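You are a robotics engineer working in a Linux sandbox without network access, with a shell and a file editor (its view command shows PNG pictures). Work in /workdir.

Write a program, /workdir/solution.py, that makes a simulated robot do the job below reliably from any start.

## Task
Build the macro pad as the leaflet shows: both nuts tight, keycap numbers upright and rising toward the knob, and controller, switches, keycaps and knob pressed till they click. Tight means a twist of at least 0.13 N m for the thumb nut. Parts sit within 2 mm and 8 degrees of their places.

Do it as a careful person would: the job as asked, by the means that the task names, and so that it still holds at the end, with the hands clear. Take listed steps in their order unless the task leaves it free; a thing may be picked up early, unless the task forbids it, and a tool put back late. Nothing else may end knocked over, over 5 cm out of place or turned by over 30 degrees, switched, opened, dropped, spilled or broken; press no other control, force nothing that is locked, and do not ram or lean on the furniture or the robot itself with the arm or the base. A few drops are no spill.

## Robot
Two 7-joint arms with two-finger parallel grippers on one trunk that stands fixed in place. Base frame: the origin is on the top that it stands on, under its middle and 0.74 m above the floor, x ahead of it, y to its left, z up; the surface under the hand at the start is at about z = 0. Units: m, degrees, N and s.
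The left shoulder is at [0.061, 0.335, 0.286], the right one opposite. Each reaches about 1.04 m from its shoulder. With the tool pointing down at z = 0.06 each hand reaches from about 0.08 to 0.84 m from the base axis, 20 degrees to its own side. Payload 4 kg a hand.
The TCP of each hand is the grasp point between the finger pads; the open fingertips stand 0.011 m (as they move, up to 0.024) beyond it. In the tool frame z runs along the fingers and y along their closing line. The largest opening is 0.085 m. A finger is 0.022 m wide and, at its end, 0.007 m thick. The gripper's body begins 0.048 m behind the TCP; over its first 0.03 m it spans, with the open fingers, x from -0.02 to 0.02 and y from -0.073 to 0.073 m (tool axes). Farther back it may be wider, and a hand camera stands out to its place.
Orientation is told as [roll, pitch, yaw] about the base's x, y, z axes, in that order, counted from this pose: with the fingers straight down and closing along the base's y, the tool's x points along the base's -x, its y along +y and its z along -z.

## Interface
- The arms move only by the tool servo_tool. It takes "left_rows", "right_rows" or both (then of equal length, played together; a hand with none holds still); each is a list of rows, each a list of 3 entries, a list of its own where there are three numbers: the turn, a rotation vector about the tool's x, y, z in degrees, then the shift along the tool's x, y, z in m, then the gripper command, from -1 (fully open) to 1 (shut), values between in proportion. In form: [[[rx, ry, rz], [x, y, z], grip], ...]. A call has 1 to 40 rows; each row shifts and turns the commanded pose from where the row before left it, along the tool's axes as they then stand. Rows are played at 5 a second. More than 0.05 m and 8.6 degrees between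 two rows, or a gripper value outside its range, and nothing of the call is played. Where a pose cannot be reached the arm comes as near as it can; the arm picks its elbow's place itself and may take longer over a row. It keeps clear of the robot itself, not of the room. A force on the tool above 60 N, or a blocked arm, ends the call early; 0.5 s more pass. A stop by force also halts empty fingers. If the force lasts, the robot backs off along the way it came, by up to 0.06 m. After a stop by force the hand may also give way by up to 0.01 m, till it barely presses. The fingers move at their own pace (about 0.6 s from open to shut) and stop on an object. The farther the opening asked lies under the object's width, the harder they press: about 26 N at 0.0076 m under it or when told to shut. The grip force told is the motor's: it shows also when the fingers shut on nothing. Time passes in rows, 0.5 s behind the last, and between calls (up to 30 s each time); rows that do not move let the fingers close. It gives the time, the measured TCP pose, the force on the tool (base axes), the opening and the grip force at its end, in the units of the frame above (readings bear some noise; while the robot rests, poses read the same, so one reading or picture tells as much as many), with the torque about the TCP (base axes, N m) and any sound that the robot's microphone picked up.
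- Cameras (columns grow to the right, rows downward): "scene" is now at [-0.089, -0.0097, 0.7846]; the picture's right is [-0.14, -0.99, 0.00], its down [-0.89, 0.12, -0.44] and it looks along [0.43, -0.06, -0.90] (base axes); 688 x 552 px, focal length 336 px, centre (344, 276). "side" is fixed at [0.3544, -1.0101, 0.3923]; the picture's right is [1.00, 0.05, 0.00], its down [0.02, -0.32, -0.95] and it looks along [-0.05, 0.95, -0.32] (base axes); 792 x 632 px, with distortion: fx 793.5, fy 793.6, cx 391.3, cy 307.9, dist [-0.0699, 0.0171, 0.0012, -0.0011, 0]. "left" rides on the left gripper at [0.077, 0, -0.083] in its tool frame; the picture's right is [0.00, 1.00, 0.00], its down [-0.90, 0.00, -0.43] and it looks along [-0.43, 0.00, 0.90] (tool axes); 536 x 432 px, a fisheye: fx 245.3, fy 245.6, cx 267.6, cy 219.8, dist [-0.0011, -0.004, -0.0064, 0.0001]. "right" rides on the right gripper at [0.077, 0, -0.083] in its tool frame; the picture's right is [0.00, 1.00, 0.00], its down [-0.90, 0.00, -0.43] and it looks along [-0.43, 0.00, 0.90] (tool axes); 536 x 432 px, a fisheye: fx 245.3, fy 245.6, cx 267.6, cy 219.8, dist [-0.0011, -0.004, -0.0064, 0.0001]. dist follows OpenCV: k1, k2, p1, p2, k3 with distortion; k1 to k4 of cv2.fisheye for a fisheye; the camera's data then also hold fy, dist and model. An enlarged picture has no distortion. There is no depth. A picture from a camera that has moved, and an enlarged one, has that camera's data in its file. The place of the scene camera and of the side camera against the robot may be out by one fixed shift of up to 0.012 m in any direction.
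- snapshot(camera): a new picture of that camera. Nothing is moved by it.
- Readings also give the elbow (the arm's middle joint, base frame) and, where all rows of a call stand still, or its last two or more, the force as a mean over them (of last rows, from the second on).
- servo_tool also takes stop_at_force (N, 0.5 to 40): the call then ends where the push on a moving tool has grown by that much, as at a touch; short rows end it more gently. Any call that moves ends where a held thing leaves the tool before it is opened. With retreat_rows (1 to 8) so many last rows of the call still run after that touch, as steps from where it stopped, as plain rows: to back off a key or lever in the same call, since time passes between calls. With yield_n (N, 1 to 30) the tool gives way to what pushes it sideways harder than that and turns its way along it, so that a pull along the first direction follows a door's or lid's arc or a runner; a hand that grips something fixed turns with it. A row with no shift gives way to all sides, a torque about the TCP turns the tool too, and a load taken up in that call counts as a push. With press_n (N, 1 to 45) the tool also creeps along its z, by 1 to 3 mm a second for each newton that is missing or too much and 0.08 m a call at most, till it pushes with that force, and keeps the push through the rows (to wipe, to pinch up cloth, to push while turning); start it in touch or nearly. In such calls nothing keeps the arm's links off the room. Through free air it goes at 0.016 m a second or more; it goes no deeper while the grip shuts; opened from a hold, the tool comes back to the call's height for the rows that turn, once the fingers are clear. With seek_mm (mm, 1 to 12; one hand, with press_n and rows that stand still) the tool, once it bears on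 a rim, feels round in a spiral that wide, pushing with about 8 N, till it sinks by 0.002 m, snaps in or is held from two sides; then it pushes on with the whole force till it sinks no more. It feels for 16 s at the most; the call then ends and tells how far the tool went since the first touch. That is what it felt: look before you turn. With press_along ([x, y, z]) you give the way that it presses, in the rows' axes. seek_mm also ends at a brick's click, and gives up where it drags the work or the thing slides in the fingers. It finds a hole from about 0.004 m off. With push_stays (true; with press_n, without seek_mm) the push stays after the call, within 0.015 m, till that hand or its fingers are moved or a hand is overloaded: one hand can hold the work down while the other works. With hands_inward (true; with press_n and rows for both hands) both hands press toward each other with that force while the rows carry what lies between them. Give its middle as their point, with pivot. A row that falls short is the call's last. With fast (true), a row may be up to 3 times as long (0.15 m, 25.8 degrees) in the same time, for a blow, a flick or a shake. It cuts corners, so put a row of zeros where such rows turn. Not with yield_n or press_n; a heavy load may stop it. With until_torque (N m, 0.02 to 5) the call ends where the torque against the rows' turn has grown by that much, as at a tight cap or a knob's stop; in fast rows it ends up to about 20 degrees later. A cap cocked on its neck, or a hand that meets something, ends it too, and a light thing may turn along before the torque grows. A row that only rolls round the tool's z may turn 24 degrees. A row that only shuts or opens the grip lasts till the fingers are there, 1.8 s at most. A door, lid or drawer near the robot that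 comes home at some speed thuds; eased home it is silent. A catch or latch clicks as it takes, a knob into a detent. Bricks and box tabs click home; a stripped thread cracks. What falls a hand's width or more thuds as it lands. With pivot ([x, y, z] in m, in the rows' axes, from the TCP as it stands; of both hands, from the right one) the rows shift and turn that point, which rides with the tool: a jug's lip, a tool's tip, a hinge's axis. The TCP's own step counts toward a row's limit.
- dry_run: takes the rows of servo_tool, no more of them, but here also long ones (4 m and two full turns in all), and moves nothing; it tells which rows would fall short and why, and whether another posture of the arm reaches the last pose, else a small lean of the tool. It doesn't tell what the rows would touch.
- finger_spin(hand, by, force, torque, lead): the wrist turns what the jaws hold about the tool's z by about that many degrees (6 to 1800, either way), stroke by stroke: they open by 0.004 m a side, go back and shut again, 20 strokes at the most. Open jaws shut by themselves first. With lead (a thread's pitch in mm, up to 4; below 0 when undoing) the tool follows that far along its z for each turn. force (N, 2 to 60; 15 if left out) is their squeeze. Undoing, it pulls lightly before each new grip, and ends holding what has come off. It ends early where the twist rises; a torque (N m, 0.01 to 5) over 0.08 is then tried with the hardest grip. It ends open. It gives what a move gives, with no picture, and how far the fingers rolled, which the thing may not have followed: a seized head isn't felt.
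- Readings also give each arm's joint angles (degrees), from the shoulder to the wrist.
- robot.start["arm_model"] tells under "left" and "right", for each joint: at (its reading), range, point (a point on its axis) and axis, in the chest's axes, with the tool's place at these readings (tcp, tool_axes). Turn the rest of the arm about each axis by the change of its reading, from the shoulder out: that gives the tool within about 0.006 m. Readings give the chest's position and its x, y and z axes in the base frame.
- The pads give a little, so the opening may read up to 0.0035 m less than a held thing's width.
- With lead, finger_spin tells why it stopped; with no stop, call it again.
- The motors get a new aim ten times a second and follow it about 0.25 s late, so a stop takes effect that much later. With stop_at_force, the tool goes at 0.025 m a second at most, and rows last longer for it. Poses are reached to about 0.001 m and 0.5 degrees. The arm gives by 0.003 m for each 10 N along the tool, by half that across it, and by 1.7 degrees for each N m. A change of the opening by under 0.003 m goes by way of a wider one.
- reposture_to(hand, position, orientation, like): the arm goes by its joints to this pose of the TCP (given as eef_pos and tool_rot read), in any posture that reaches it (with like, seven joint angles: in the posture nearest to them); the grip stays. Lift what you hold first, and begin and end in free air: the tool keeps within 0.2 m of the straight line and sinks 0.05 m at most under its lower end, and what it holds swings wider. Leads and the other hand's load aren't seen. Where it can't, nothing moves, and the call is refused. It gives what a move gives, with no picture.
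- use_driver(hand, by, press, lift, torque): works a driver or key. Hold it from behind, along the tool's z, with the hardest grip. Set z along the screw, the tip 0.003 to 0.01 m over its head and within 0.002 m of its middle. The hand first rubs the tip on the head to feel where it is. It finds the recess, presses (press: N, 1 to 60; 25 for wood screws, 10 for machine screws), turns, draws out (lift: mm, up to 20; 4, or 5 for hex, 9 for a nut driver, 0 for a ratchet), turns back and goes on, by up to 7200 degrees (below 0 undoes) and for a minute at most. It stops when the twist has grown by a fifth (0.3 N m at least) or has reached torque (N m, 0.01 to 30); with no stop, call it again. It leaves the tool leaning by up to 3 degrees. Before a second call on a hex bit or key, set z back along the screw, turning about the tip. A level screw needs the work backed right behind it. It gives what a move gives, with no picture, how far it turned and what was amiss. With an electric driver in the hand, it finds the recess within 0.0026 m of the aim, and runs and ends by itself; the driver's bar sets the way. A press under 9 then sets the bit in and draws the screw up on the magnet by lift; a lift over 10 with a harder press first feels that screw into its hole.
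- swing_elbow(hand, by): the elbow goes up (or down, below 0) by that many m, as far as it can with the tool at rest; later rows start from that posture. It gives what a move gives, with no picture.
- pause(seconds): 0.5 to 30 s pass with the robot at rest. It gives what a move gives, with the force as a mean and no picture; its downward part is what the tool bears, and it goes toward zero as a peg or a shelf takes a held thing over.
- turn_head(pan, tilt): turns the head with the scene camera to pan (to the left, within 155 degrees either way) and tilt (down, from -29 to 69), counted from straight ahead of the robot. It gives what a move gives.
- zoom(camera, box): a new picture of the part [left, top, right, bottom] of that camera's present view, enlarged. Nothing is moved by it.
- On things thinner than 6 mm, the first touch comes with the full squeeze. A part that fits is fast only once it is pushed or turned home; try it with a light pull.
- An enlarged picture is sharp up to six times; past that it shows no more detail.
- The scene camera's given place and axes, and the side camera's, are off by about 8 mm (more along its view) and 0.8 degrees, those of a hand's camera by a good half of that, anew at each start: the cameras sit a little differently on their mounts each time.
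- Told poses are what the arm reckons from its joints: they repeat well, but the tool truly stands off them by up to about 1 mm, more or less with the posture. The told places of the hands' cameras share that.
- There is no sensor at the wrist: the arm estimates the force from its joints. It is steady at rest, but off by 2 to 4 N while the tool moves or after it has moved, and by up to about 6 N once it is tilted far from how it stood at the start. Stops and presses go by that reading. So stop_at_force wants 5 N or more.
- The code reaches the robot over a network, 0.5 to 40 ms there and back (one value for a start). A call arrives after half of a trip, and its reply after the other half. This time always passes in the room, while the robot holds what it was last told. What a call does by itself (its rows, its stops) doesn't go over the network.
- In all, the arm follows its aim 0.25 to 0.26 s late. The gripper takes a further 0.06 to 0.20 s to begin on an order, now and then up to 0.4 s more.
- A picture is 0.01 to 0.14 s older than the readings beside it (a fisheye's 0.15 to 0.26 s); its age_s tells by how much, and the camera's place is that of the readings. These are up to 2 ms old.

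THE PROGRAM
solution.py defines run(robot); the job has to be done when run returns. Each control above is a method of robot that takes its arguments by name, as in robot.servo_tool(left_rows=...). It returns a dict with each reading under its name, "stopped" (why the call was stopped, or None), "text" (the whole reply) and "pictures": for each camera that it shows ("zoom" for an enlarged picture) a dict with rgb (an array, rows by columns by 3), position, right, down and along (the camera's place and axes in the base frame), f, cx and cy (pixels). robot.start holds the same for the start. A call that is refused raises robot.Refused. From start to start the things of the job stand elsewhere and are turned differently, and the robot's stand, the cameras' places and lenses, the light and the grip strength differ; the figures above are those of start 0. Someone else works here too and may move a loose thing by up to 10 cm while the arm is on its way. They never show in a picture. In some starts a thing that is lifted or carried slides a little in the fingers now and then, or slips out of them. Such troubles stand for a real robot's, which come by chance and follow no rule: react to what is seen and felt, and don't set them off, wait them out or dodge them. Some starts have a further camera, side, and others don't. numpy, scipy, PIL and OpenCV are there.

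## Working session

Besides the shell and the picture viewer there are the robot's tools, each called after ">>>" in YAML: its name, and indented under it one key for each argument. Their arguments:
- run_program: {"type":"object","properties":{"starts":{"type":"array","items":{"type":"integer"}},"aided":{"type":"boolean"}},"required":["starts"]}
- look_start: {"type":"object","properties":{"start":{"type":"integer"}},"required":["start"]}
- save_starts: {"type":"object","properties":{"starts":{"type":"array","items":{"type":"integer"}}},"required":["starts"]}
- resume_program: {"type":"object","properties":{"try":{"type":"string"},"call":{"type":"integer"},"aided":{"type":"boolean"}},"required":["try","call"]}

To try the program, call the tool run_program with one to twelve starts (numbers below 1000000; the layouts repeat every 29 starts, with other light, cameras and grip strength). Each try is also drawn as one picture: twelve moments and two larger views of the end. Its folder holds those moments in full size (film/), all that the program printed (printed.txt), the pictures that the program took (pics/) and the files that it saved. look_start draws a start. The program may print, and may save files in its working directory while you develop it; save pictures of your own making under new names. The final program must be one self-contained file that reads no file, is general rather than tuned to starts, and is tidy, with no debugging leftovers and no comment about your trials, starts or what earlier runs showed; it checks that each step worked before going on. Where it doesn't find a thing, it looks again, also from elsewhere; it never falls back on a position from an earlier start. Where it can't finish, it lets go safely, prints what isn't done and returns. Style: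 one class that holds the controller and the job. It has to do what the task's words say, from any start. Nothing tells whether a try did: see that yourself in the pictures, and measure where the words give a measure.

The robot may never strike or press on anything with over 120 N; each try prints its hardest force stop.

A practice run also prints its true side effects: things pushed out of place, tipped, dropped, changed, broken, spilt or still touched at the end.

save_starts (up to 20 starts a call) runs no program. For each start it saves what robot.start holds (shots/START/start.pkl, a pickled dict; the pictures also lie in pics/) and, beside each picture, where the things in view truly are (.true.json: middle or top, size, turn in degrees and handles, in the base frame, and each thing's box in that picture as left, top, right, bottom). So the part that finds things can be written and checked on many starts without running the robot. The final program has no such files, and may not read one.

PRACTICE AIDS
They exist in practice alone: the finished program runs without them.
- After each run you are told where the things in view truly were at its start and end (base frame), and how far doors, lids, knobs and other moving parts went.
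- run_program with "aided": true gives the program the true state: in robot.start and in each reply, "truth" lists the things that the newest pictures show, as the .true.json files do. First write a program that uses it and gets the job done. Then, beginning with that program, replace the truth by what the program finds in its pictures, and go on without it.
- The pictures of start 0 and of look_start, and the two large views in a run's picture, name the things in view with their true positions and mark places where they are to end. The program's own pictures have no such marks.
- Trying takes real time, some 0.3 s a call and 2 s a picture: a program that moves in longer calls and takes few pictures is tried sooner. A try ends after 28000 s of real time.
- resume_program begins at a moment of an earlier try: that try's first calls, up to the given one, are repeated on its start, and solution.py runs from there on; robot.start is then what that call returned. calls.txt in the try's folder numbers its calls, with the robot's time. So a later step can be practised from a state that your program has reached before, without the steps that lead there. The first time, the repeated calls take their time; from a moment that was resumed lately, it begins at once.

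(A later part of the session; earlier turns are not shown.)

```bash
cd /workdir && cat src/p6d_job.py; cat build.py dev/hooks.py lg.sh
```

```text
    # ------------------------------------------------------------ the pad

    def note_fitted(self, part, seat):
        self.fitted.append((part, seat))
        self.update_assembly()

    def update_assembly(self):
        pieces = list(self.kit.base.model.pieces)
        for part, seat in self.fitted:
            pieces += placed(part.model.pieces, seat)
        self.assembly = edge_model(pieces, 0.8)

    def find_pad(self):
        """Finds the base with all that is on it."""
        whole = Record(**{**vars(self.kit.base), "model": self.assembly})
        if self.fitted:
            whole.colours = ("dark", "yellow", "green", "grey")
        found = self.find(whole, None if self.pad is None else self.pad[:3, 3])
        self.pad = fit(self.assembly, levelled(found.pose), [found.view], (3, 3, 0.7, 0.1, 0.1, 2))

    def correct_scene_camera(self):
        """Shifts what the head's camera saw by as much as it is out at the base."""
        seen = [fit(self.assembly, shift(x, y) @ self.pad, self.surveys[:1], (10, 10, 0.01, 0.01, 0.01, 1), (4, 3, 2, 1.3))
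                for x, y in itertools.product(np.arange(-0.024, 0.025, 0.008), repeat=2)]
        seen = max(seen, key=lambda pose: match(self.assembly, pose, self.surveys[:1]))
        self.scene_error = shift(*(self.pad - seen)[:2, 3])
        for view in self.surveys[:7]:
            view.pose = self.scene_error @ view.pose
        self.update_room()
        dev.note("scene error", self.scene_error[:2, 3] / MM)  #dev

    def measure_pad(self, views, cover):
        """Measures the pad anew in views from close by; tells whether it is still where it was."""
        for view in views:
            view.covers = [view.covers[0], cover]
        pose = fit(self.assembly, levelled(self.pad), views, (1.5, 1.5, 0.5, 0.15, 0.15, 0.4), (20, 12, 8, 5, 3, 2, 1.3))
        clear = match(self.assembly, pose, views)
        dev.show("pad", views[0], [(self.assembly, pose)], clear, difference(pose, self.pad)[:3] / MM, dev.pp(pose))  #dev
        if clear > 0.45:
            self.pad = pose
        return clear > 0.45

    # ------------------------------------------------------------ setting parts in

    def height_in_seat(self, part, pose, seat):
        """How high above its seat a part is, given its pose in the pad's frame; None if it is beside it or askew."""
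        own, step = inverse(seat) @ pose, 360 if part.legend else part.likeness
        skew = 0 if part.round else abs((heading(own) + step / 2) % step - step / 2)
        dev.note("off", own[:3, 3] / MM, tilt(own), skew)  #dev
        straight = np.linalg.norm(own[:2, 3]) < 1.8 * MM and max(tilt(own), skew) < (3 if part.long else 8)
        return own[2, 3] if straight else None

    def set_in(self, hand, seat):
        """Carries the held part to its seat and lowers it in as far as it goes lightly; tells whether it went in."""
        load = self.held[hand]
        part, arrived, misses = load.part, False, 0

        def tool_at(height):
            if part.round:
                way.target = seat @ turn("z", heading(inverse(self.pad) @ way.column.bottom @ load.pose))
            return self.pad @ raised(way.target, height) @ inverse(load.pose)

        for _ in range(6):
            way = self.seating(hand, load, seat)
            if way is None:
                break
            dev.note("seating", way.cost, way.height, way.column.gap, np.round(way.column.joints), tilt(way.column.bottom))  #dev
            if not arrived or angle(way.column.top, self.aim[hand]) > 25:
                if arrived:
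                    self.leave(hand)
                arrived = self.enter(way.column)
                if not (arrived and self.measure_held(hand)):
                    break
                if angle(tool_at(0), way.column.bottom) > 3:
                    continue
            planned = tool_at(0)
            views = self.look_at_seat(hand, seat, tool_at(part.entry + (0.014 if part.long else 0.009)))
            if not self.measure_held(hand, views):
                break
            if not self.measure_pad(views, (part.model, self.tool(hand) @ load.pose)):
                self.leave(hand)
                self.find_pad()
                arrived = False
                continue
            if distance(planned, tool_at(0)) > 0.008 or angle(planned, tool_at(0)) > 4:
                continue
            if part.long:
                self.glide(hand, tool_at(part.entry + 0.014))
                self.glide(hand, tool_at(part.entry + 0.006), 0.05)
                if not self.measure_held(hand):
                    break
            self.nudge(hand, tool_at(part.entry + 2.5 * MM))
            self.clicked = False
            stopped = self.glide(hand, tool_at(way.height + min(part.slack[0], 0)), 0.01, stop_at_force=7)
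            dev.note("set in", stopped, (inverse(self.pad @ way.target) @ self.tool(hand) @ load.pose)[:3, 3] / MM, self.reading[f"{hand}_wrist_force"])  #dev
            self.measure_held(hand)
            height = self.height_in_seat(part, inverse(self.pad) @ self.tool(hand) @ load.pose, seat)
            if self.clicked or height is not None and height < part.started:
                return True
            self.glide(hand, raised(self.aim[hand], max(part.entry - (height or 0), 0) + 0.005), 0.04)
            misses += 1
            if misses == 3 or not self.holds(hand):
                break
        self.leave(hand)
        return False

    def look_at_seat(self, hand, seat, above):
        """Pictures of the held part and its seat together; a long part is held aside to show the studs."""
        load = self.held[hand]
        if not load.part.long:
            self.glide(hand, raised(above, 0.018))
            self.glide(hand, above, stop_at_force=10)
            return [self.look(hand, apply(self.pad @ seat, (0, 0, load.part.entry + 0.005)), 4.5)]
        aside = max((above @ shift(y=side * 0.05) for side in (-1, 1)),
                    key=lambda tool: self.clearance(hand, self.joints(hand), tool, load.width, load))
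        self.glide(hand, raised(aside, 0.025))
        self.glide(hand, aside, 0.08)
        between = (aside[:3, 3] - above[:3, 3]) / 2
        return [self.look(hand, apply(self.pad, (x * MM, y * MM, 0.035)) + between, 2.8) for x, y in STUDS]

    def install(self, part, seat):
        """Fetches a part and fixes it in its seat, starting over whenever a step does not work out."""
        near, self.failed_grasps, self.clicked = None, [], False
        for _ in range(8):
            found = self.find(part, near, self.pad @ seat)
            near = found.pose[:3, 3]
            direct = tilt(found.pose) < 45 and (found.read or not part.legend)
            plan = direct and self.plan_grasp(part, found, seat)
            direct = bool(plan)
            plan = plan or self.plan_grasp(part, found, None)
            if plan is None:
                raise RuntimeError(f"the {part.name} lies where the fingers cannot get at it")
            if not self.pick_up(part, found, plan):
                continue
            self.visited.append((None, near))
            hand = plan.column.hand
            if direct and (self.set_in(hand, seat) or not self.holds(hand)) and self.fasten(hand, part, seat):
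                return
            if self.holds(hand):
                near = self.put_down(hand)
            else:
                near = self.tool(hand)[:3, 3]
            self.visited = [(name, place) for name, place in self.visited if np.linalg.norm((place - near)[:2]) > 0.03]
        raise RuntimeError(f"the {part.name} would not go into its place")

    # ------------------------------------------------------------ fixing parts

    def see_in_seat(self, hand, part, seat):
        """The pose of a part that is in or on its seat, in the pad's frame; None if it is not there."""
        places = [(x * MM, y * MM, 0) for x, y in STUDS] if part.long else [part.middle]
        views = [self.look(hand, apply(self.pad @ seat, place), 4.5) for place in places]
        if not self.measure_pad(views, (part.model, self.pad @ seat @ shift(z=part.entry / 4))):
            return None
        for view in views:
            view.covers = view.covers[:1]
        headings = np.arange(0, part.likeness, 7.5) if part.round else [0]
        starts = [self.pad @ raised(seat, height) @ turn("z", by)
                  for height in np.arange(0, part.entry, MM) for by in headings]
        pose = search(part.model, starts, views, (0.4, 0.4, 2, 1.5, 1.5, 6), 3)
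        clear = match(part.model, pose, views)
        dev.show("seated", views[-1], [(part.model, pose)], clear, dev.pp(inverse(self.pad @ seat) @ pose))  #dev
        return inverse(self.pad) @ pose if clear > 0.8 * part.clear else None

    def free_roll(self, hand):
        """How far the hand can be rolled back and forth from where it is; the elbow swings along."""
        limits = []
        for way in (-5, 5):
            joints, by = self.joints(hand), 0
            while abs(by) < 300:
                step = np.r_[0, 0, 0, np.radians(way) * self.aim[hand][:3, 2]]
                before, joints = joints, follow(hand, joints, step)
                beyond = np.maximum(JOINT_LOW - joints, joints - JOINT_HIGH) > 0
                beyond[2] = abs(joints[2]) > 50
                gap = self.clearance(hand, joints, self.aim[hand] @ turn("z", by + way), 0.03)
                tighter = gap < self.clearance(hand, before, self.aim[hand] @ turn("z", by), 0.03)
                if (beyond & (np.abs(joints) > np.abs(before))).any() or gap < 0.008 and tighter:
                    break
                by += way
            limits.append(by)
        return limits

    def reach_for(self, hand, tools, opening):
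        """Goes to just above the handiest of some tool poses over the pad, each with a cost; gives its column."""
        options = []
        for other in (hand, other_hand(hand)):
            columns = [(self.column(other, tool, opening, 0.015), cost) for tool, cost in tools]
            options += [(self.effort(column) + cost + (other != hand), column) for column, cost in columns if column]
        for _, column in sorted(options, key=lambda option: option[0])[:3]:
            self.glide(hand, raised(self.aim[hand], max(column.near[2, 3] - self.aim[hand][2, 3], 0)), 0.08)
            self.opening[column.hand] = opening
            beside = column.hand == hand and np.abs(column.joints - self.joints(hand)).max() < 40
            if not beside:
                self.leave(hand, 0)
            if beside or self.enter(column):
                self.glide(column.hand, column.near, 0.08)
                return column
        raise RuntimeError("neither hand reaches the pad")

    def screw_down(self, hand, seat):
        """Runs the nut down its stud, and on till the hardest grip slips round it; tells whether it is tight.

        The nut looks the same every 22.5 degrees. Each stroke is half of that off a whole number of these,
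        so the next picture shows whether the nut went along.
        """
        nut, width, stuck = self.kit.nut, 17.7 * MM, 0
        pose = inverse(self.pad) @ self.tool(hand) @ self.held[hand].pose if self.holds(hand) else seat
        for _ in range(100):
            back, forth = self.free_roll(hand)
            dev.note("roll", back, forth, self.joints(hand))  #dev
            regrip = not self.holds(hand) or back < -30 and forth < min(turns_left(pose, seat), 100)
            if regrip:
                self.held[hand] = None
                self.set_opening(hand, width + 8 * MM)
                self.roll(hand, back)
                pose, forth = self.see_in_seat(hand, nut, seat), self.free_roll(hand)[1]
                if pose is None:
                    return False
                place = apply(self.pad @ pose, (0, 0, 4.5 * MM + finger_reach(width)))
                self.nudge(hand, upright_tool(place, heading(self.aim[hand])))
                self.set_opening(hand, 0)
                self.held[hand] = Record(part=nut, pose=inverse(self.tool(hand)) @ self.pad @ pose, width=width)
                self.glide(hand, raised(self.aim[hand], -MM))
            by, before = (min(turns_left(pose, seat), forth) - 11.25) // 22.5 * 22.5 + 11.25, pose
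            if by < 30 or self.roll(hand, by, by / 360 * PITCH):
                return False
            pose = self.see_in_seat(hand, nut, seat)
            if pose is None or not self.holds(hand):
                return False
            turned = abs((heading(pose) - heading(before) + 11.25) % 22.5 - 11.25)
            stuck = stuck + (0.5 if regrip else 1) if turned < 4 and before[2, 3] - seat[2, 3] < 1.2 * MM else 0
            dev.note("stroke", by, (pose[2, 3] - seat[2, 3]) / MM, turned, self.width(hand) / MM, self.reading[f"{hand}_wrist_force"], heading(self.pad))  #dev
            if stuck >= 2:
                return True
        return False

    def press(self, hand, part, seat, hard):
        """Presses on a part with the shut fingers, till it clicks if it is one that does; tells with which hand."""
        top, tips, tools = apply(self.pad @ seat, part.top), fingers_shape(0).points, []
        for by, lean in itertools.product(range(0, 360, 30), (0, 15, -15, 30, 45)):
            tool = upright_tool((0, 0, 0), heading(self.pad) + by, lean)
            tool = shift(*(top - apply(tool, (-7.4 * MM * np.sign(lean), 0, finger_reach(0))))) @ tool
            gap = gaps(self.assembly, apply(inverse(self.pad) @ tool, tips[tips[:, 2] > 0])).min()
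            tools.append((raised(tool, part.slack[1] + 2 * MM), 0.02 * abs(lean) + 0.3 * max(2 - gap / MM, 0)))
        column = self.reach_for(hand, tools, 0)
        self.nudge(column.hand, column.bottom)
        for force in ((24, 34) if hard else (24,)) if part.clicks else (8,):
            depth = part.slack[1] + 2 * MM + force * ARM_GIVE
            self.glide(column.hand, raised(column.bottom, -depth), 0.015, stop_at_force=force + 8)
            dev.note("press", force, (self.tool(column.hand)[2, 3] - column.bottom[2, 3] + part.slack[1]) / MM + 2, self.reading[f"{column.hand}_wrist_force"])  #dev
            if self.clicked:
                break
        self.glide(column.hand, column.near, 0.08)
        return column.hand

    def fasten(self, hand, part, seat):
        """Fixes a part that has been set, or has fallen, into its seat; tells whether it then sits as it should."""
        nut, in_seat = part is self.kit.nut, self.holds(hand)
        for attempt in range(5):
            if nut and in_seat and attempt:
                place = apply(self.pad @ seat, (0, 0, 0.034))
                hand = self.reach_for(hand, [(upright_tool(place, by), 0) for by in range(0, 360, 30)], 0.026).hand
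            fixed = in_seat and (not nut or self.screw_down(hand, seat))
            self.let_go(hand)
            if in_seat and not nut and (part.clicks or attempt):
                hand = self.press(hand, part, seat, attempt > 0)
            else:
                self.glide(hand, raised(self.aim[hand], 0.025), 0.08)
            self.opening[hand] = 0.05
            self.leave(hand, 0)
            if not in_seat:
                hand = self.hover(apply(self.pad, seat[:3, 3]), 0.17, [hand, other_hand(hand)]) or hand
            pose = self.see_in_seat(hand, part, seat)
            height = None if pose is None else self.height_in_seat(part, pose, seat)
            in_seat = height is not None and height < part.entry - (not part.clicks) * 2 * MM
            flush = in_seat and height < 1.4 * MM
            if part.clicks and self.clicked and fixed:
                done = flush or not in_seat or attempt > 1
            else:
                done = flush and fixed and (attempt > 1 or not part.clicks)
            if done:
                self.note_fitted(part, seat @ turn("z", heading(pose) if nut else 0))
                return True
            if not in_seat:
                break
        return False

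    # ------------------------------------------------------------ the job

    def steps(self):
        kit = self.kit
        parts = [kit.board, kit.plate, kit.nut, kit.controller, kit.switch, *kit.caps, kit.knob]
        return [(part, seat) for part in parts for seat in part.seats]

    def build(self):
        if self.pad is None:
            for hand in HANDS:
                self.park(hand)
                self.calibrate(hand)
            self.survey()
            self.update_assembly()
            self.find_pad()
            self.correct_scene_camera()
        for part, seat in self.steps()[len(self.fitted):]:
            dev.checkpoint(self, part)  #dev
            self.install(part, seat)
        dev.checkpoint(self, None)  #dev

    def withdraw(self):
        """Lays down whatever is still held and takes both hands away from the table."""
        for hand in HANDS:
            if self.holds(hand):
                self.leave(hand)
                self.put_down(hand)
            self.leave(hand, 0)
            self.park(hand)

    def run(self):
        for work in (self.build, self.withdraw):
            try:
                work()
            except (RuntimeError, self.robot.Refused) as trouble:
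                print(f"Cannot go on: {trouble}.")
        left = [part.name for part, _ in self.steps()[len(self.fitted):]]
        print(f"Not fitted: {', '.join(left)}." if left else "The macro pad is built.")


def run(robot):
    dev.prepare(robot)  #dev
    builder = MacroPadBuilder(robot)
    dev.restore(builder)  #dev
    builder.run()
import sys,glob,json,re
src=''.join(open(f).read() for f in sorted(glob.glob('/workdir/src/p*.py')))
if sys.argv[1:2]==['final']:
    src=''.join(l for l in src.splitlines(True) if not l.rstrip().endswith('#dev'))
else:
    cfg=dict(a.split('=') for a in sys.argv[1:]); cfg={k:(v if k=='state' else json.loads(v)) for k,v in cfg.items()}
    json.dump(cfg,open('/workdir/dev/cfg.json','w'))
    hooks=open('/workdir/dev/hooks.py').read()
    src=src.replace("def run(robot):",hooks+"\n\ndef run(robot):")
open('/workdir/solution.py','w').write(src); compile(src,'solution.py','exec'); print(len(src.splitlines()),'lines')
# development hooks (exec'd into the dev solution's namespace)
import pickle,os,sys,time,json
class Dev:
    n=0; calls=0; log=None; t=0; cfg={}
    def fmt(s,a):
        if isinstance(a,(float,np.floating)): return f"{a:.3f}"
        if isinstance(a,np.ndarray): return '['+' '.join(f"{x:.2f}" if abs(x)<1e4 and x!=int(x) else f"{x:.0f}" for x in a.ravel())+']'
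        if isinstance(a,(tuple,list)): return '('+' '.join(s.fmt(x) for x in a)+')'
        return str(a).split(' hand): the force on the tool changed')[0]
    def note(s,*a):
        if s.log is None: s.log=open('log.txt','w',buffering=1); s.t0=time.time()
        print(f"c{s.calls} t{s.t:.0f} r{time.time()-s.t0:.0f}",*map(s.fmt,a),file=s.log)
    def pp(s,T): return f"[{T[0,3]*1000:.1f} {T[1,3]*1000:.1f} {T[2,3]*1000:.1f}] yaw {heading(T):.1f} tilt {tilt(T):.1f}"
    def called(s,b,control,args,reply):
        s.calls+=1; s.t=reply.get('t',s.t)
        txt=reply.get('text','')
        if control not in('zoom','snapshot'):
            extra=[l for l in txt.split('\n') if l.strip() and not l.startswith(('t:','left_','right_','chest','head pan','stopped','left joints allow','right joints allow'))]
            extra=[l for l in extra if not l.startswith('stops so far')]
            if extra: s.note('TEXT',control,extra)
        if reply.get('stopped') and 'stop_at_force' not in args: s.note('STOP',control,reply['stopped'][:110],[(b.tool(h)[:3,3],b.joints(h)) for h in HANDS])
    def show(s,name,view,items,*a):
        s.n+=1; name=f"{s.calls:03d}_{name.replace(' ','')}"; s.note(name,*a); os.makedirs('dbg',exist_ok=True)
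        im=np.clip(view.rgb[:,:,::-1]*1.35,0,255).astype(np.uint8).copy()
        for model,pose in items:
            idx,px,n=visible_edges(model,pose,view,900)
            if not len(idx): continue
            o,c=nearest_edges(view,px,n,1.5); w=c*np.exp(-0.5*(o/1.5)**2)
            for p,k in zip(px,w): cv2.circle(im,(int(round(p[0]*8)),int(round(p[1]*8))),6,(255,255,0) if k>0.4 else (255,0,255),-1,cv2.LINE_AA,3)
        cv2.imwrite(f'dbg/{name}.jpg',im)
        pickle.dump(dict(png=cv2.imencode('.jpg',view.rgb,[1,97])[1],pose=view.pose,f=view.f,centre=view.centre,poses=[p for _,p in items],covers=[p for _,p in view.covers],width=s.b.reading['left_width'],width_r=s.b.reading['right_width']),open(f'dbg/{name}.pkl','wb'))
    def peek(s,b,hand,name,point):
        if s.cfg.get('peek'): s.show(name,b.look(hand,point,5),[])
    def state(s,b):
        d={k:v for k,v in vars(b).items() if k not in('robot','reading','kit','assembly','room','fitted')}
        d['fitted']=[(p.name,seat) for p,seat in b.fitted]
        d['surveys']=[Record(rgb=v.rgb,pose=v.pose,f=v.f,centre=v.centre) for v in b.surveys[:7]]
        return d
    def checkpoint(s,b,part):
        s.note('=====',len(b.fitted),part and part.name)
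        if s.cfg.get('save',True): pickle.dump(s.state(b),open(f'state_{s.calls}.pkl','wb'))
        if len(b.fitted)>=s.cfg.get('until',99): raise RuntimeError('until')
    def prepare(s,robot):
        if robot.start['t']>0: robot.start['pictures']=dict(left=None,right=None)
    def restore(s,b):
        s.b=b; s.cfg=json.load(open('/workdir/dev/cfg.json'))
        if b.robot.start['t']>0:
            d=pickle.load(open(s.cfg['state'],'rb')); s.calls=int(s.cfg['state'].split('_')[-1][:-4])
            parts={p.name:p for p,_ in b.steps()}
            d['fitted']=[(parts[n],seat) for n,seat in d['fitted']]
            d['surveys']=[add_tints(make_view(dict(rgb=v.rgb,f=v.f,cx=v.centre[0]+.5,cy=v.centre[1]+.5),v.pose)) for v in d['surveys']]
            vars(b).update(d); b.update_room(); b.update_assembly()
            if 'exp' in s.cfg:
                b.aim={h:b.tool(h) for h in HANDS}; b.opening={h:b.width(h) for h in HANDS}; s.calls=s.cfg.get('call',s.calls)
                b.build=lambda: globals()['exp%d'%s.cfg['exp']](b)
dev=Dev()
if os.path.exists('/workdir/dev/exp.py'): exec(open('/workdir/dev/exp.py').read())
#!/bin/bash
# lg.sh run [from] [to] : filtered log
awk -v a=${2:-0} -v b=${3:-99999} '{c=substr($1,2)+0; if(c>=a&&c<=b) print}' /workdir/runs/$1/log.txt | grep -v -E "${EX:-rivals| roll }" | sed -E 's/ r[0-9]+ / /; s/ [0-9]+_([a-zA-Z])/ \1/' | cut -c1-${W:-170}
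```

```bash
cd /workdir && ls shots/0 shots/0/pics; python3 - <<'E'
import json,glob
for s in range(20):
    f=glob.glob(f'shots/{s}/**/*scene*.true.json',recursive=True)
    d=json.load(open(f[0]))
    things=d if isinstance(d,list) else d.get('things',d)
    if s==0: print(json.dumps(things)[:2500])
    for t in things:
        n=t.get('name','')
        if 'board' in n or 'pcb' in n or 'rest' in n:
            print(s,{k:v for k,v in t.items() if k!='box'})
E
ls runs | tail -30
```

```text
shots/0:
pics
start.pkl

shots/0/pics:
000_left.json
000_left.png
000_left.true.json
000_right.json
000_right.png
000_right.true.json
000_scene.json
000_scene.png
000_scene.true.json
000_side.json
000_side.png
000_side.true.json
[{"name": "macro pad base", "centre": [0.133, -0.042, 0.017], "size": [0.262, 0.06, 0.034], "yaw": -107.0, "tilt": 0, "foot_top_z": [0.0, 0.034], "box": [294, 311, 407, 352]}, {"name": "circuit board", "centre": [0.299, -0.033, 0.018], "size": [0.252, 0.044, 0.022], "yaw": 73.0, "tilt": 17, "foot_top_z": [0.0, 0.036], "box": [289, 253, 387, 284]}, {"name": "switch plate", "centre": [0.359, -0.217, 0.014], "size": [0.174, 0.044, 0.005], "yaw": -86.0, "tilt": 0, "foot_top_z": [0.012, 0.017], "box": [369, 226, 437, 253]}, {"name": "thumb nut", "centre": [0.386, -0.333, 0.006], "size": [0.018, 0.018, 0.012], "yaw": 161.0, "tilt": 0, "foot_top_z": [0.0, 0.012], "box": [438, 224, 445, 231]}, {"name": "thumb nut", "centre": [0.488, -0.302, 0.006], "size": [0.018, 0.018, 0.012], "yaw": -116.0, "tilt": 0, "foot_top_z": [0.0, 0.012], "box": [419, 196, 425, 203]}, {"name": "blue controller", "centre": [0.43, 0.23, 0.006], "size": [0.018, 0.034, 0.011], "yaw": 130.0, "tilt": 0, "foot_top_z": [0.0, 0.011], "box": [229, 234, 241, 245]}, {"name": "key switch", "centre":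 [0.247, 0.158, 0.008], "size": [0.016, 0.016, 0.018], "yaw": 179.0, "tilt": 31, "foot_top_z": [-0.003, 0.02], "box": [261, 294, 268, 301]}, {"name": "key switch", "centre": [0.056, 0.197, 0.008], "size": [0.016, 0.016, 0.018], "yaw": -34.0, "tilt": 31, "foot_top_z": [-0.003, 0.02], "box": [246, 374, 255, 383]}, {"name": "key switch", "centre": [0.548, 0.287, 0.008], "size": [0.016, 0.016, 0.018], "yaw": 10.0, "tilt": 31, "foot_top_z": [-0.003, 0.02], "box": [211, 203, 218, 210]}, {"name": "key switch", "centre": [0.229, 0.236, 0.02], "size": [0.016, 0.016, 0.018], "yaw": 126.0, "tilt": 0, "foot_top_z": [0.011, 0.029], "box": [227, 303, 236, 311]}, {"name": "key switch", "centre": [0.179, 0.16, 0.008], "size": [0.016, 0.016, 0.018], "yaw": -19.0, "tilt": 31, "foot_top_z": [-0.003, 0.02], "box": [261, 320, 268, 328]}, {"name": "key switch", "centre": [0.219, 0.118, 0.008], "size": [0.016, 0.016, 0.018], "yaw": 138.0, "tilt": 31, "foot_top_z": [-0.003, 0.02], "box": [277, 302, 285, 310]}, {"name": "red keycap", "centre": [0.287, -0.187, 0.006], "size": [0.018, 0.018, 0.012], "yaw": -81.0, "tilt": 0, "foot_top_z": [0.0, 0.012], "box": [392, 262, 401, 271]}, {"name": "orange keycap", "centre": [0.211, -0.36, 0.006], "size": [0.018, 0.018, 0.012], "yaw": -110.0, "tilt": 0, "foot_top_z": [0.0, 0.012], "box": [466, 280, 474, 289]}, {"name": "yellow keycap", "centre": [0.227, -0.217, 0.006], "size": [0.018, 0.018,
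0 {'name': 'circuit board', 'centre': [0.299, -0.033, 0.018], 'size': [0.252, 0.044, 0.022], 'yaw': 73.0, 'tilt': 17, 'foot_top_z': [0.0, 0.036]}
1 {'name': 'circuit board', 'centre': [0.199, 0.134, 0.011], 'size': [0.252, 0.044, 0.022], 'yaw': 88.0, 'tilt': 0, 'foot_top_z': [0.0, 0.022]}
2 {'name': 'circuit board', 'centre': [0.39, 0.079, 0.023], 'size': [0.252, 0.044, 0.022], 'yaw': -90.0, 'tilt': 0, 'foot_top_z': [0.012, 0.034]}
3 {'name': 'circuit board', 'centre': [0.358, 0.11, 0.023], 'size': [0.252, 0.044, 0.022], 'yaw': -75.0, 'tilt': 0, 'foot_top_z': [0.012, 0.034]}
4 {'name': 'circuit board', 'centre': [0.423, 0.23, 0.023], 'size': [0.252, 0.044, 0.022], 'yaw': -95.0, 'tilt': 0, 'foot_top_z': [0.012, 0.034]}
5 {'name': 'circuit board', 'centre': [0.462, 0.265, 0.013], 'size': [0.252, 0.044, 0.022], 'yaw': 0.0, 'tilt': 6, 'foot_top_z': [0.0, 0.026]}
6 {'name': 'circuit board', 'centre': [0.434, 0.241, 0.023], 'size': [0.252, 0.044, 0.022], 'yaw': -77.0, 'tilt': 0, 'foot_top_z': [0.012, 0.034]}
7 {'name': 'circuit board', 'centre': [0.429, 0.028, 0.023], 'size': [0.252, 0.044, 0.022], 'yaw': -99.0, 'tilt': 0, 'foot_top_z': [0.012, 0.034]}
8 {'name': 'circuit board', 'centre': [0.399, 0.169, 0.023], 'size': [0.252, 0.044, 0.022], 'yaw': -90.0, 'tilt': 0, 'foot_top_z': [0.012, 0.034]}
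9 {'name': 'circuit board', 'centre': [0.372, 0.279, 0.023], 'size': [0.252, 0.044, 0.022], 'yaw': -90.0, 'tilt': 0, 'foot_top_z': [0.012, 0.034]}
10 {'name': 'circuit board', 'centre': [0.403, -0.035, 0.023], 'size': [0.252, 0.044, 0.022], 'yaw': -90.0, 'tilt': 0, 'foot_top_z': [0.012, 0.034]}
11 {'name': 'circuit board', 'centre': [0.418, 0.175, 0.023], 'size': [0.252, 0.044, 0.022], 'yaw': -93.0, 'tilt': 0, 'foot_top_z': [0.012, 0.034]}
12 {'name': 'circuit board', 'centre': [0.464, 0.441, 0.011], 'size': [0.252, 0.044, 0.022], 'yaw': -2.0, 'tilt': 0, 'foot_top_z': [0.0, 0.022]}
13 {'name': 'circuit board', 'centre': [0.421, 0.305, 0.021], 'size': [0.252, 0.044, 0.022], 'yaw': 93.0, 'tilt': 2, 'foot_top_z': [0.005, 0.036]}
14 {'name': 'circuit board', 'centre': [0.353, 0.215, 0.023], 'size': [0.252, 0.044, 0.022], 'yaw': -90.0, 'tilt': 0, 'foot_top_z': [0.012, 0.034]}
15 {'name': 'circuit board', 'centre': [0.428, 0.261, 0.023], 'size': [0.252, 0.044, 0.022], 'yaw': -81.0, 'tilt': 0, 'foot_top_z': [0.012, 0.034]}
16 {'name': 'circuit board', 'centre': [0.381, 0.343, 0.023], 'size': [0.252, 0.044, 0.022], 'yaw': -92.0, 'tilt': 3, 'foot_top_z': [0.005, 0.04]}
17 {'name': 'circuit board', 'centre': [0.353, 0.215, 0.023], 'size': [0.252, 0.044, 0.022], 'yaw': -90.0, 'tilt': 0, 'foot_top_z': [0.012, 0.034]}
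18 {'name': 'circuit board', 'centre': [0.384, 0.177, 0.023], 'size': [0.252, 0.044, 0.022], 'yaw': -95.0, 'tilt': 0, 'foot_top_z': [0.012, 0.034]}
19 {'name': 'circuit board', 'centre': [0.396, 0.161, 0.023], 'size': [0.252, 0.044, 0.022], 'yaw': -88.0, 'tilt': 0, 'foot_top_z': [0.012, 0.034]}
006_start2
006_start9
007_start2
008_start2
008_start4
009_start2
010_start2
011_start2
012_start2
013_start2
013_start4
014_start2
015_start2
016_start2
017_start2
018_start2
019_start2
020_start2
021_start2
022_start2
023_start2
024_start0
024_start1
025_start0
025_start1
025_start13
025_start16
025_start5
025_start8
026_start1
```

```bash
cd /workdir && ls runs/025_start0/dbg | grep jpg | head -20; ls runs/025_start5/dbg | grep jpg| head; ls runs/025_start1/dbg | grep jpg| head; cat mont.py; sed -n '/def exp10/,$p' dev/exp.py
```

```text
004_pads_left.jpg
008_pads_right.jpg
020_base.jpg
023_board.jpg
027_close.jpg
004_pads_left.jpg
008_pads_right.jpg
020_base.jpg
024_board.jpg
028_close.jpg
039_board.jpg
043_close.jpg
052_board.jpg
056_close.jpg
064_board.jpg
004_pads_left.jpg
008_pads_right.jpg
020_base.jpg
023_board.jpg
027_close.jpg
035_board.jpg
039_close.jpg
043_board.jpg
047_close.jpg
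056_board.jpg
import sys,cv2,numpy as np
def mont(files,out,cols=3,scale=1.0,label=True):
    ims=[cv2.imread(f) if isinstance(f,str) else f for f in files]
    if scale!=1: ims=[cv2.resize(i,None,fx=scale,fy=scale,interpolation=cv2.INTER_AREA if scale<1 else cv2.INTER_CUBIC) for i in ims]
    h=max(i.shape[0] for i in ims); w=max(i.shape[1] for i in ims)
    rows=(len(ims)+cols-1)//cols
    M=np.zeros((rows*h,cols*w,3),np.uint8)
    for k,i in enumerate(ims):
        i=i.copy()
        if label and isinstance(files[k],str): cv2.putText(i,files[k].split('/')[-1][:-4],(3,12),0,0.45,(0,255,255),1)
        M[k//cols*h:k//cols*h+i.shape[0],k%cols*w:k%cols*w+i.shape[1]]=i
    cv2.imwrite(out,M)
if __name__=='__main__':
    mont(sys.argv[4:],sys.argv[1],int(sys.argv[2]),float(sys.argv[3]))
def exp10(b):
    k=b.kit; part=k.board; near=None
    for (op,back,target,comp) in [(0.050,1.0,0.041,1.1),(0.050,0.0,0.041,1.1),(0.050,1.8,0.041,1.1),(0.050,1.0,0.0,1.1),(0.050,-1.5,0.041,1.1)]:
        for _ in range(2):
            found=b.find(part,near,b.pad); near=found.pose[:3,3]; plan=b.plan_grasp(part,found,part.seats[0]) or b.plan_grasp(part,found,None)
            h=plan.column.hand; b.enter(plan.column); b.opening[h]=op; b.glide(h,plan.column.near,0.08)
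            pose=b.look_again(h,part,found)
            if pose is not None: break
            b.leave(h,0)
        goal=upright_tool(apply(pose,(0,0,0))*(1,1,0)+(0,0,finger_reach(op)),heading(plan.grasp.tool))
        b.nudge(h,raised(goal,0.008)); f0=b.reading[f'{h}_wrist_force'][2]
        b.glide(h,raised(goal,-0.003),0.012); b.call('pause',seconds=0.5)
        z=b.tool(h)[2,3]-goal[2,3]; dev.note('touch',z/MM,b.reading[f'{h}_wrist_force'],f0)
        b.glide(h,raised(goal,z+(back-1)*MM)); dev.note('back',(b.tool(h)[2,3]-goal[2,3])/MM,b.reading[f'{h}_wrist_force'])
        dev.show('before',b.look(h,apply(b.tool(h),(0,0,0.02)),3.5),[])
        b.opening[h]=target; b.glide(h,raised(b.aim[h],comp*MM)); b.call('pause',seconds=0.5)
        dev.note('shut',op,back,target,(b.tool(h)[2,3]-goal[2,3])/MM,b.width(h)/MM,b.reading[f'{h}_grasp_force'],b.reading[f'{h}_wrist_force'])
        dev.show('after',b.look(h,apply(b.tool(h),(0,0,0.02)),3.5),[])
        if b.width(h)>0.042:
            b.set_opening(h,0.036); dev.note('harder',b.width(h)/MM,b.reading[f'{h}_grasp_force'])
            st=b.glide(h,raised(b.aim[h],0.012),0.03); dev.note('lifted',st,b.width(h)/MM,b.reading[f'{h}_grasp_force'])
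            b.glide(h,raised(b.aim[h],-0.0105),0.03)
        b.set_opening(h,0.056); b.leave(h)
```

```bash
cd /workdir && ./lg.sh 025_start5 | head -40; ./lg.sh 025_start0 | head -30
```

```text
c4 t6 pads_left 0.863 [-0.62 0.58 -1.79]
c8 t22 pads_right 0.867 [-3.36 -3.07 7.07]
c20 t31 base 0.850 0.556 0.653 [298.0 -65.5 0.6] yaw -91.9 tilt 0.6
c20 t31 scene error [1.85 -1.89]
c20 t31 ===== 0 board
c24 t42 board 0.842 0.365 0.364 [462.7 266.7 2.2] yaw 0.3 tilt 5.2
c24 t42 grasp left (90 0.319 0.097 15) 3.750 0.060 0.399 0.876 0.017 [9 28 0 114 0 38 -10]
c28 t52 close 0.907 [461.3 267.6 1.4] yaw 0.3 tilt 5.4
c33 t57 down None [0.54 0.26 -2.34] (-0.800 -0.200 3.500)
c34 t58 shut 0.000 14.400 (-0.500 -1.800 16.800)
c35 t60 STOP servo_tool stopped in row 2 (left hand): the held thing left the tool; the commanded pose is now the measured one (([0.45 0.27 0.03] [9.50 37.60 0.70 117.20 
c39 t64 board 0.828 0.352 0.408 [461.2 261.6 0.3] yaw 0.4 tilt 0.2
c39 t64 grasp left (90 0.410 0.112 -30) 7.500 0.103 0.368 0.656 0.017 [9 32 0 105 0 42 -9]
c43 t68 close 0.876 [461.1 261.9 -0.7] yaw 0.4 tilt 0.1
c46 t72 down None [-0.23 -0.38 -2.13] (-2.000 -1.000 6.300)
c47 t74 shut 0.000 13.900 (-0.900 -1.100 15.900)
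c48 t75 STOP servo_tool stopped in row 2 (left hand): the held thing left the tool; the commanded pose is now the measured one (([0.49 0.26 0.03] [9.30 40.80 0.90 108.20 
c52 t79 board 0.801 0.364 0.417 [460.1 261.3 0.3] yaw 0.5 tilt 0.1
c52 t79 grasp left (90 0.510 0.101 0) 0.000 0.054 1.715 1.992 0.017 [10 29 0 111 0 39 -10]
c56 t84 close 0.884 [459.5 261.4 -0.6] yaw 0.5 tilt 0.1
c58 t87 down None [0.36 -0.24 -2.82] (-2.100 -1.700 4.000)
c59 t88 shut 0.000 14.200 (-1.000 -1.800 16.900)
c60 t90 STOP servo_tool stopped in row 2 (left hand): the held thing left the tool; the commanded pose is now the measured one (([0.46 0.26 0.03] [10 38.60 0.60 114.30 -0
c64 t94 board 0.810 0.379 0.427 [459.0 263.8 0.4] yaw 0.4 tilt 0.2
c64 t94 grasp left (90 0.364 0.174 -30) 7.500 0.114 2.012 2.295 0.017 [9 32 0 106 0 42 -9]
c68 t98 close 0.868 [458.6 263.8 -0.6] yaw 0.4 tilt 0.1
c71 t102 down None [0.27 0.19 -2.49] (-0.300 -0.900 4.400)
c72 t104 shut 0.000 13.800 (0.300 -1.500 17.300)
c73 t105 STOP servo_tool stopped in row 2 (left hand): the held thing left the tool; the commanded pose is now the measured one (([0.49 0.26 0.03] [9.10 40.60 0.80 108.80
c77 t109 board 0.785 0.374 0.426 [457.8 265.9 1.6] yaw 0.6 tilt 1.6
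c77 t109 grasp left (90 0.590 0.465 -60) 15.000 0.338 0.738 1.516 0.004 [8 34 0 101 0 44 -9]
c81 t114 close 0.884 [457.4 265.7 -0.3] yaw 0.6 tilt 1.1
c83 t117 down stopped in row 7 (left [-0.47 0.14 -0.96] (-0.500 0.100 1.000)
c84 t118 shut 0.000 13.700 (-1.100 1.000 8.200)
c85 t119 STOP servo_tool stopped in row 2 (left hand): the held thing left the tool; the commanded pose is now the measured one (([0.52 0.27 0.03] [8.20 42.60 0.80 103.30
c89 t124 board 0.794 0.349 0.400 [455.8 262.1 0.1] yaw -0.4 tilt 0.2
c89 t124 grasp left (90 -0.385 0.002 30) 7.500 0.048 2.582 2.876 0.017 [10 26 0 118 0 36 -10]
c93 t128 close 0.837 [455.8 262.0 -0.4] yaw -0.4 tilt 0.3
c96 t132 down stopped in row 5 (left [0.13 -0.34 4.79] (0.000 -0.900 3.200)
c100 t136 board 0.784 0.363 0.419 [456.3 261.9 0.6] yaw -0.4 tilt 0.4
c4 t6 pads_left 0.854 [2.14 -2.46 2.72]
c8 t14 pads_right 0.879 [-1.63 -0.25 1.12]
c20 t24 base 0.827 0.651 0.734 [135.0 -42.3 0.6] yaw -107.2 tilt 0.8
c20 t24 scene error [-6.51 13.97]
c20 t24 ===== 0 board
c23 t31 board 0.849 0.704 0.756 [304.0 -34.9 8.1] yaw 72.5 tilt 16.3
c23 t31 grasp right (90 72.237 0.971 15) 3.750 0.345 0.606 0.858 0.017 [49 25 -0 119 -1 35 24]
c27 t37 close 0.900 [303.5 -34.4 7.5] yaw 72.4 tilt 17.1
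c29 t40 down None [-0.05 0.65 -3.03] (0.700 -0.100 3.700)
c30 t42 shut 0.002 20.100 (-0.300 -0.500 14.900)
c59 t84 via [-41 -7 -11 120 -2 63 102] [-98 -22 -3 131 -4 68 96]
c64 t94 via [-73 -32 15 115 -1 90 95]
```

```bash
cd /workdir && python3 mont.py /tmp/m.jpg 3 0.9 runs/025_start0/dbg/023_board.jpg runs/025_start5/dbg/024_board.jpg runs/025_start1/dbg/023_board.jpg runs/025_start0/dbg/027_close.jpg runs/025_start5/dbg/028_close.jpg runs/025_start1/dbg/027_close.jpg
```

```text
(no output)
```

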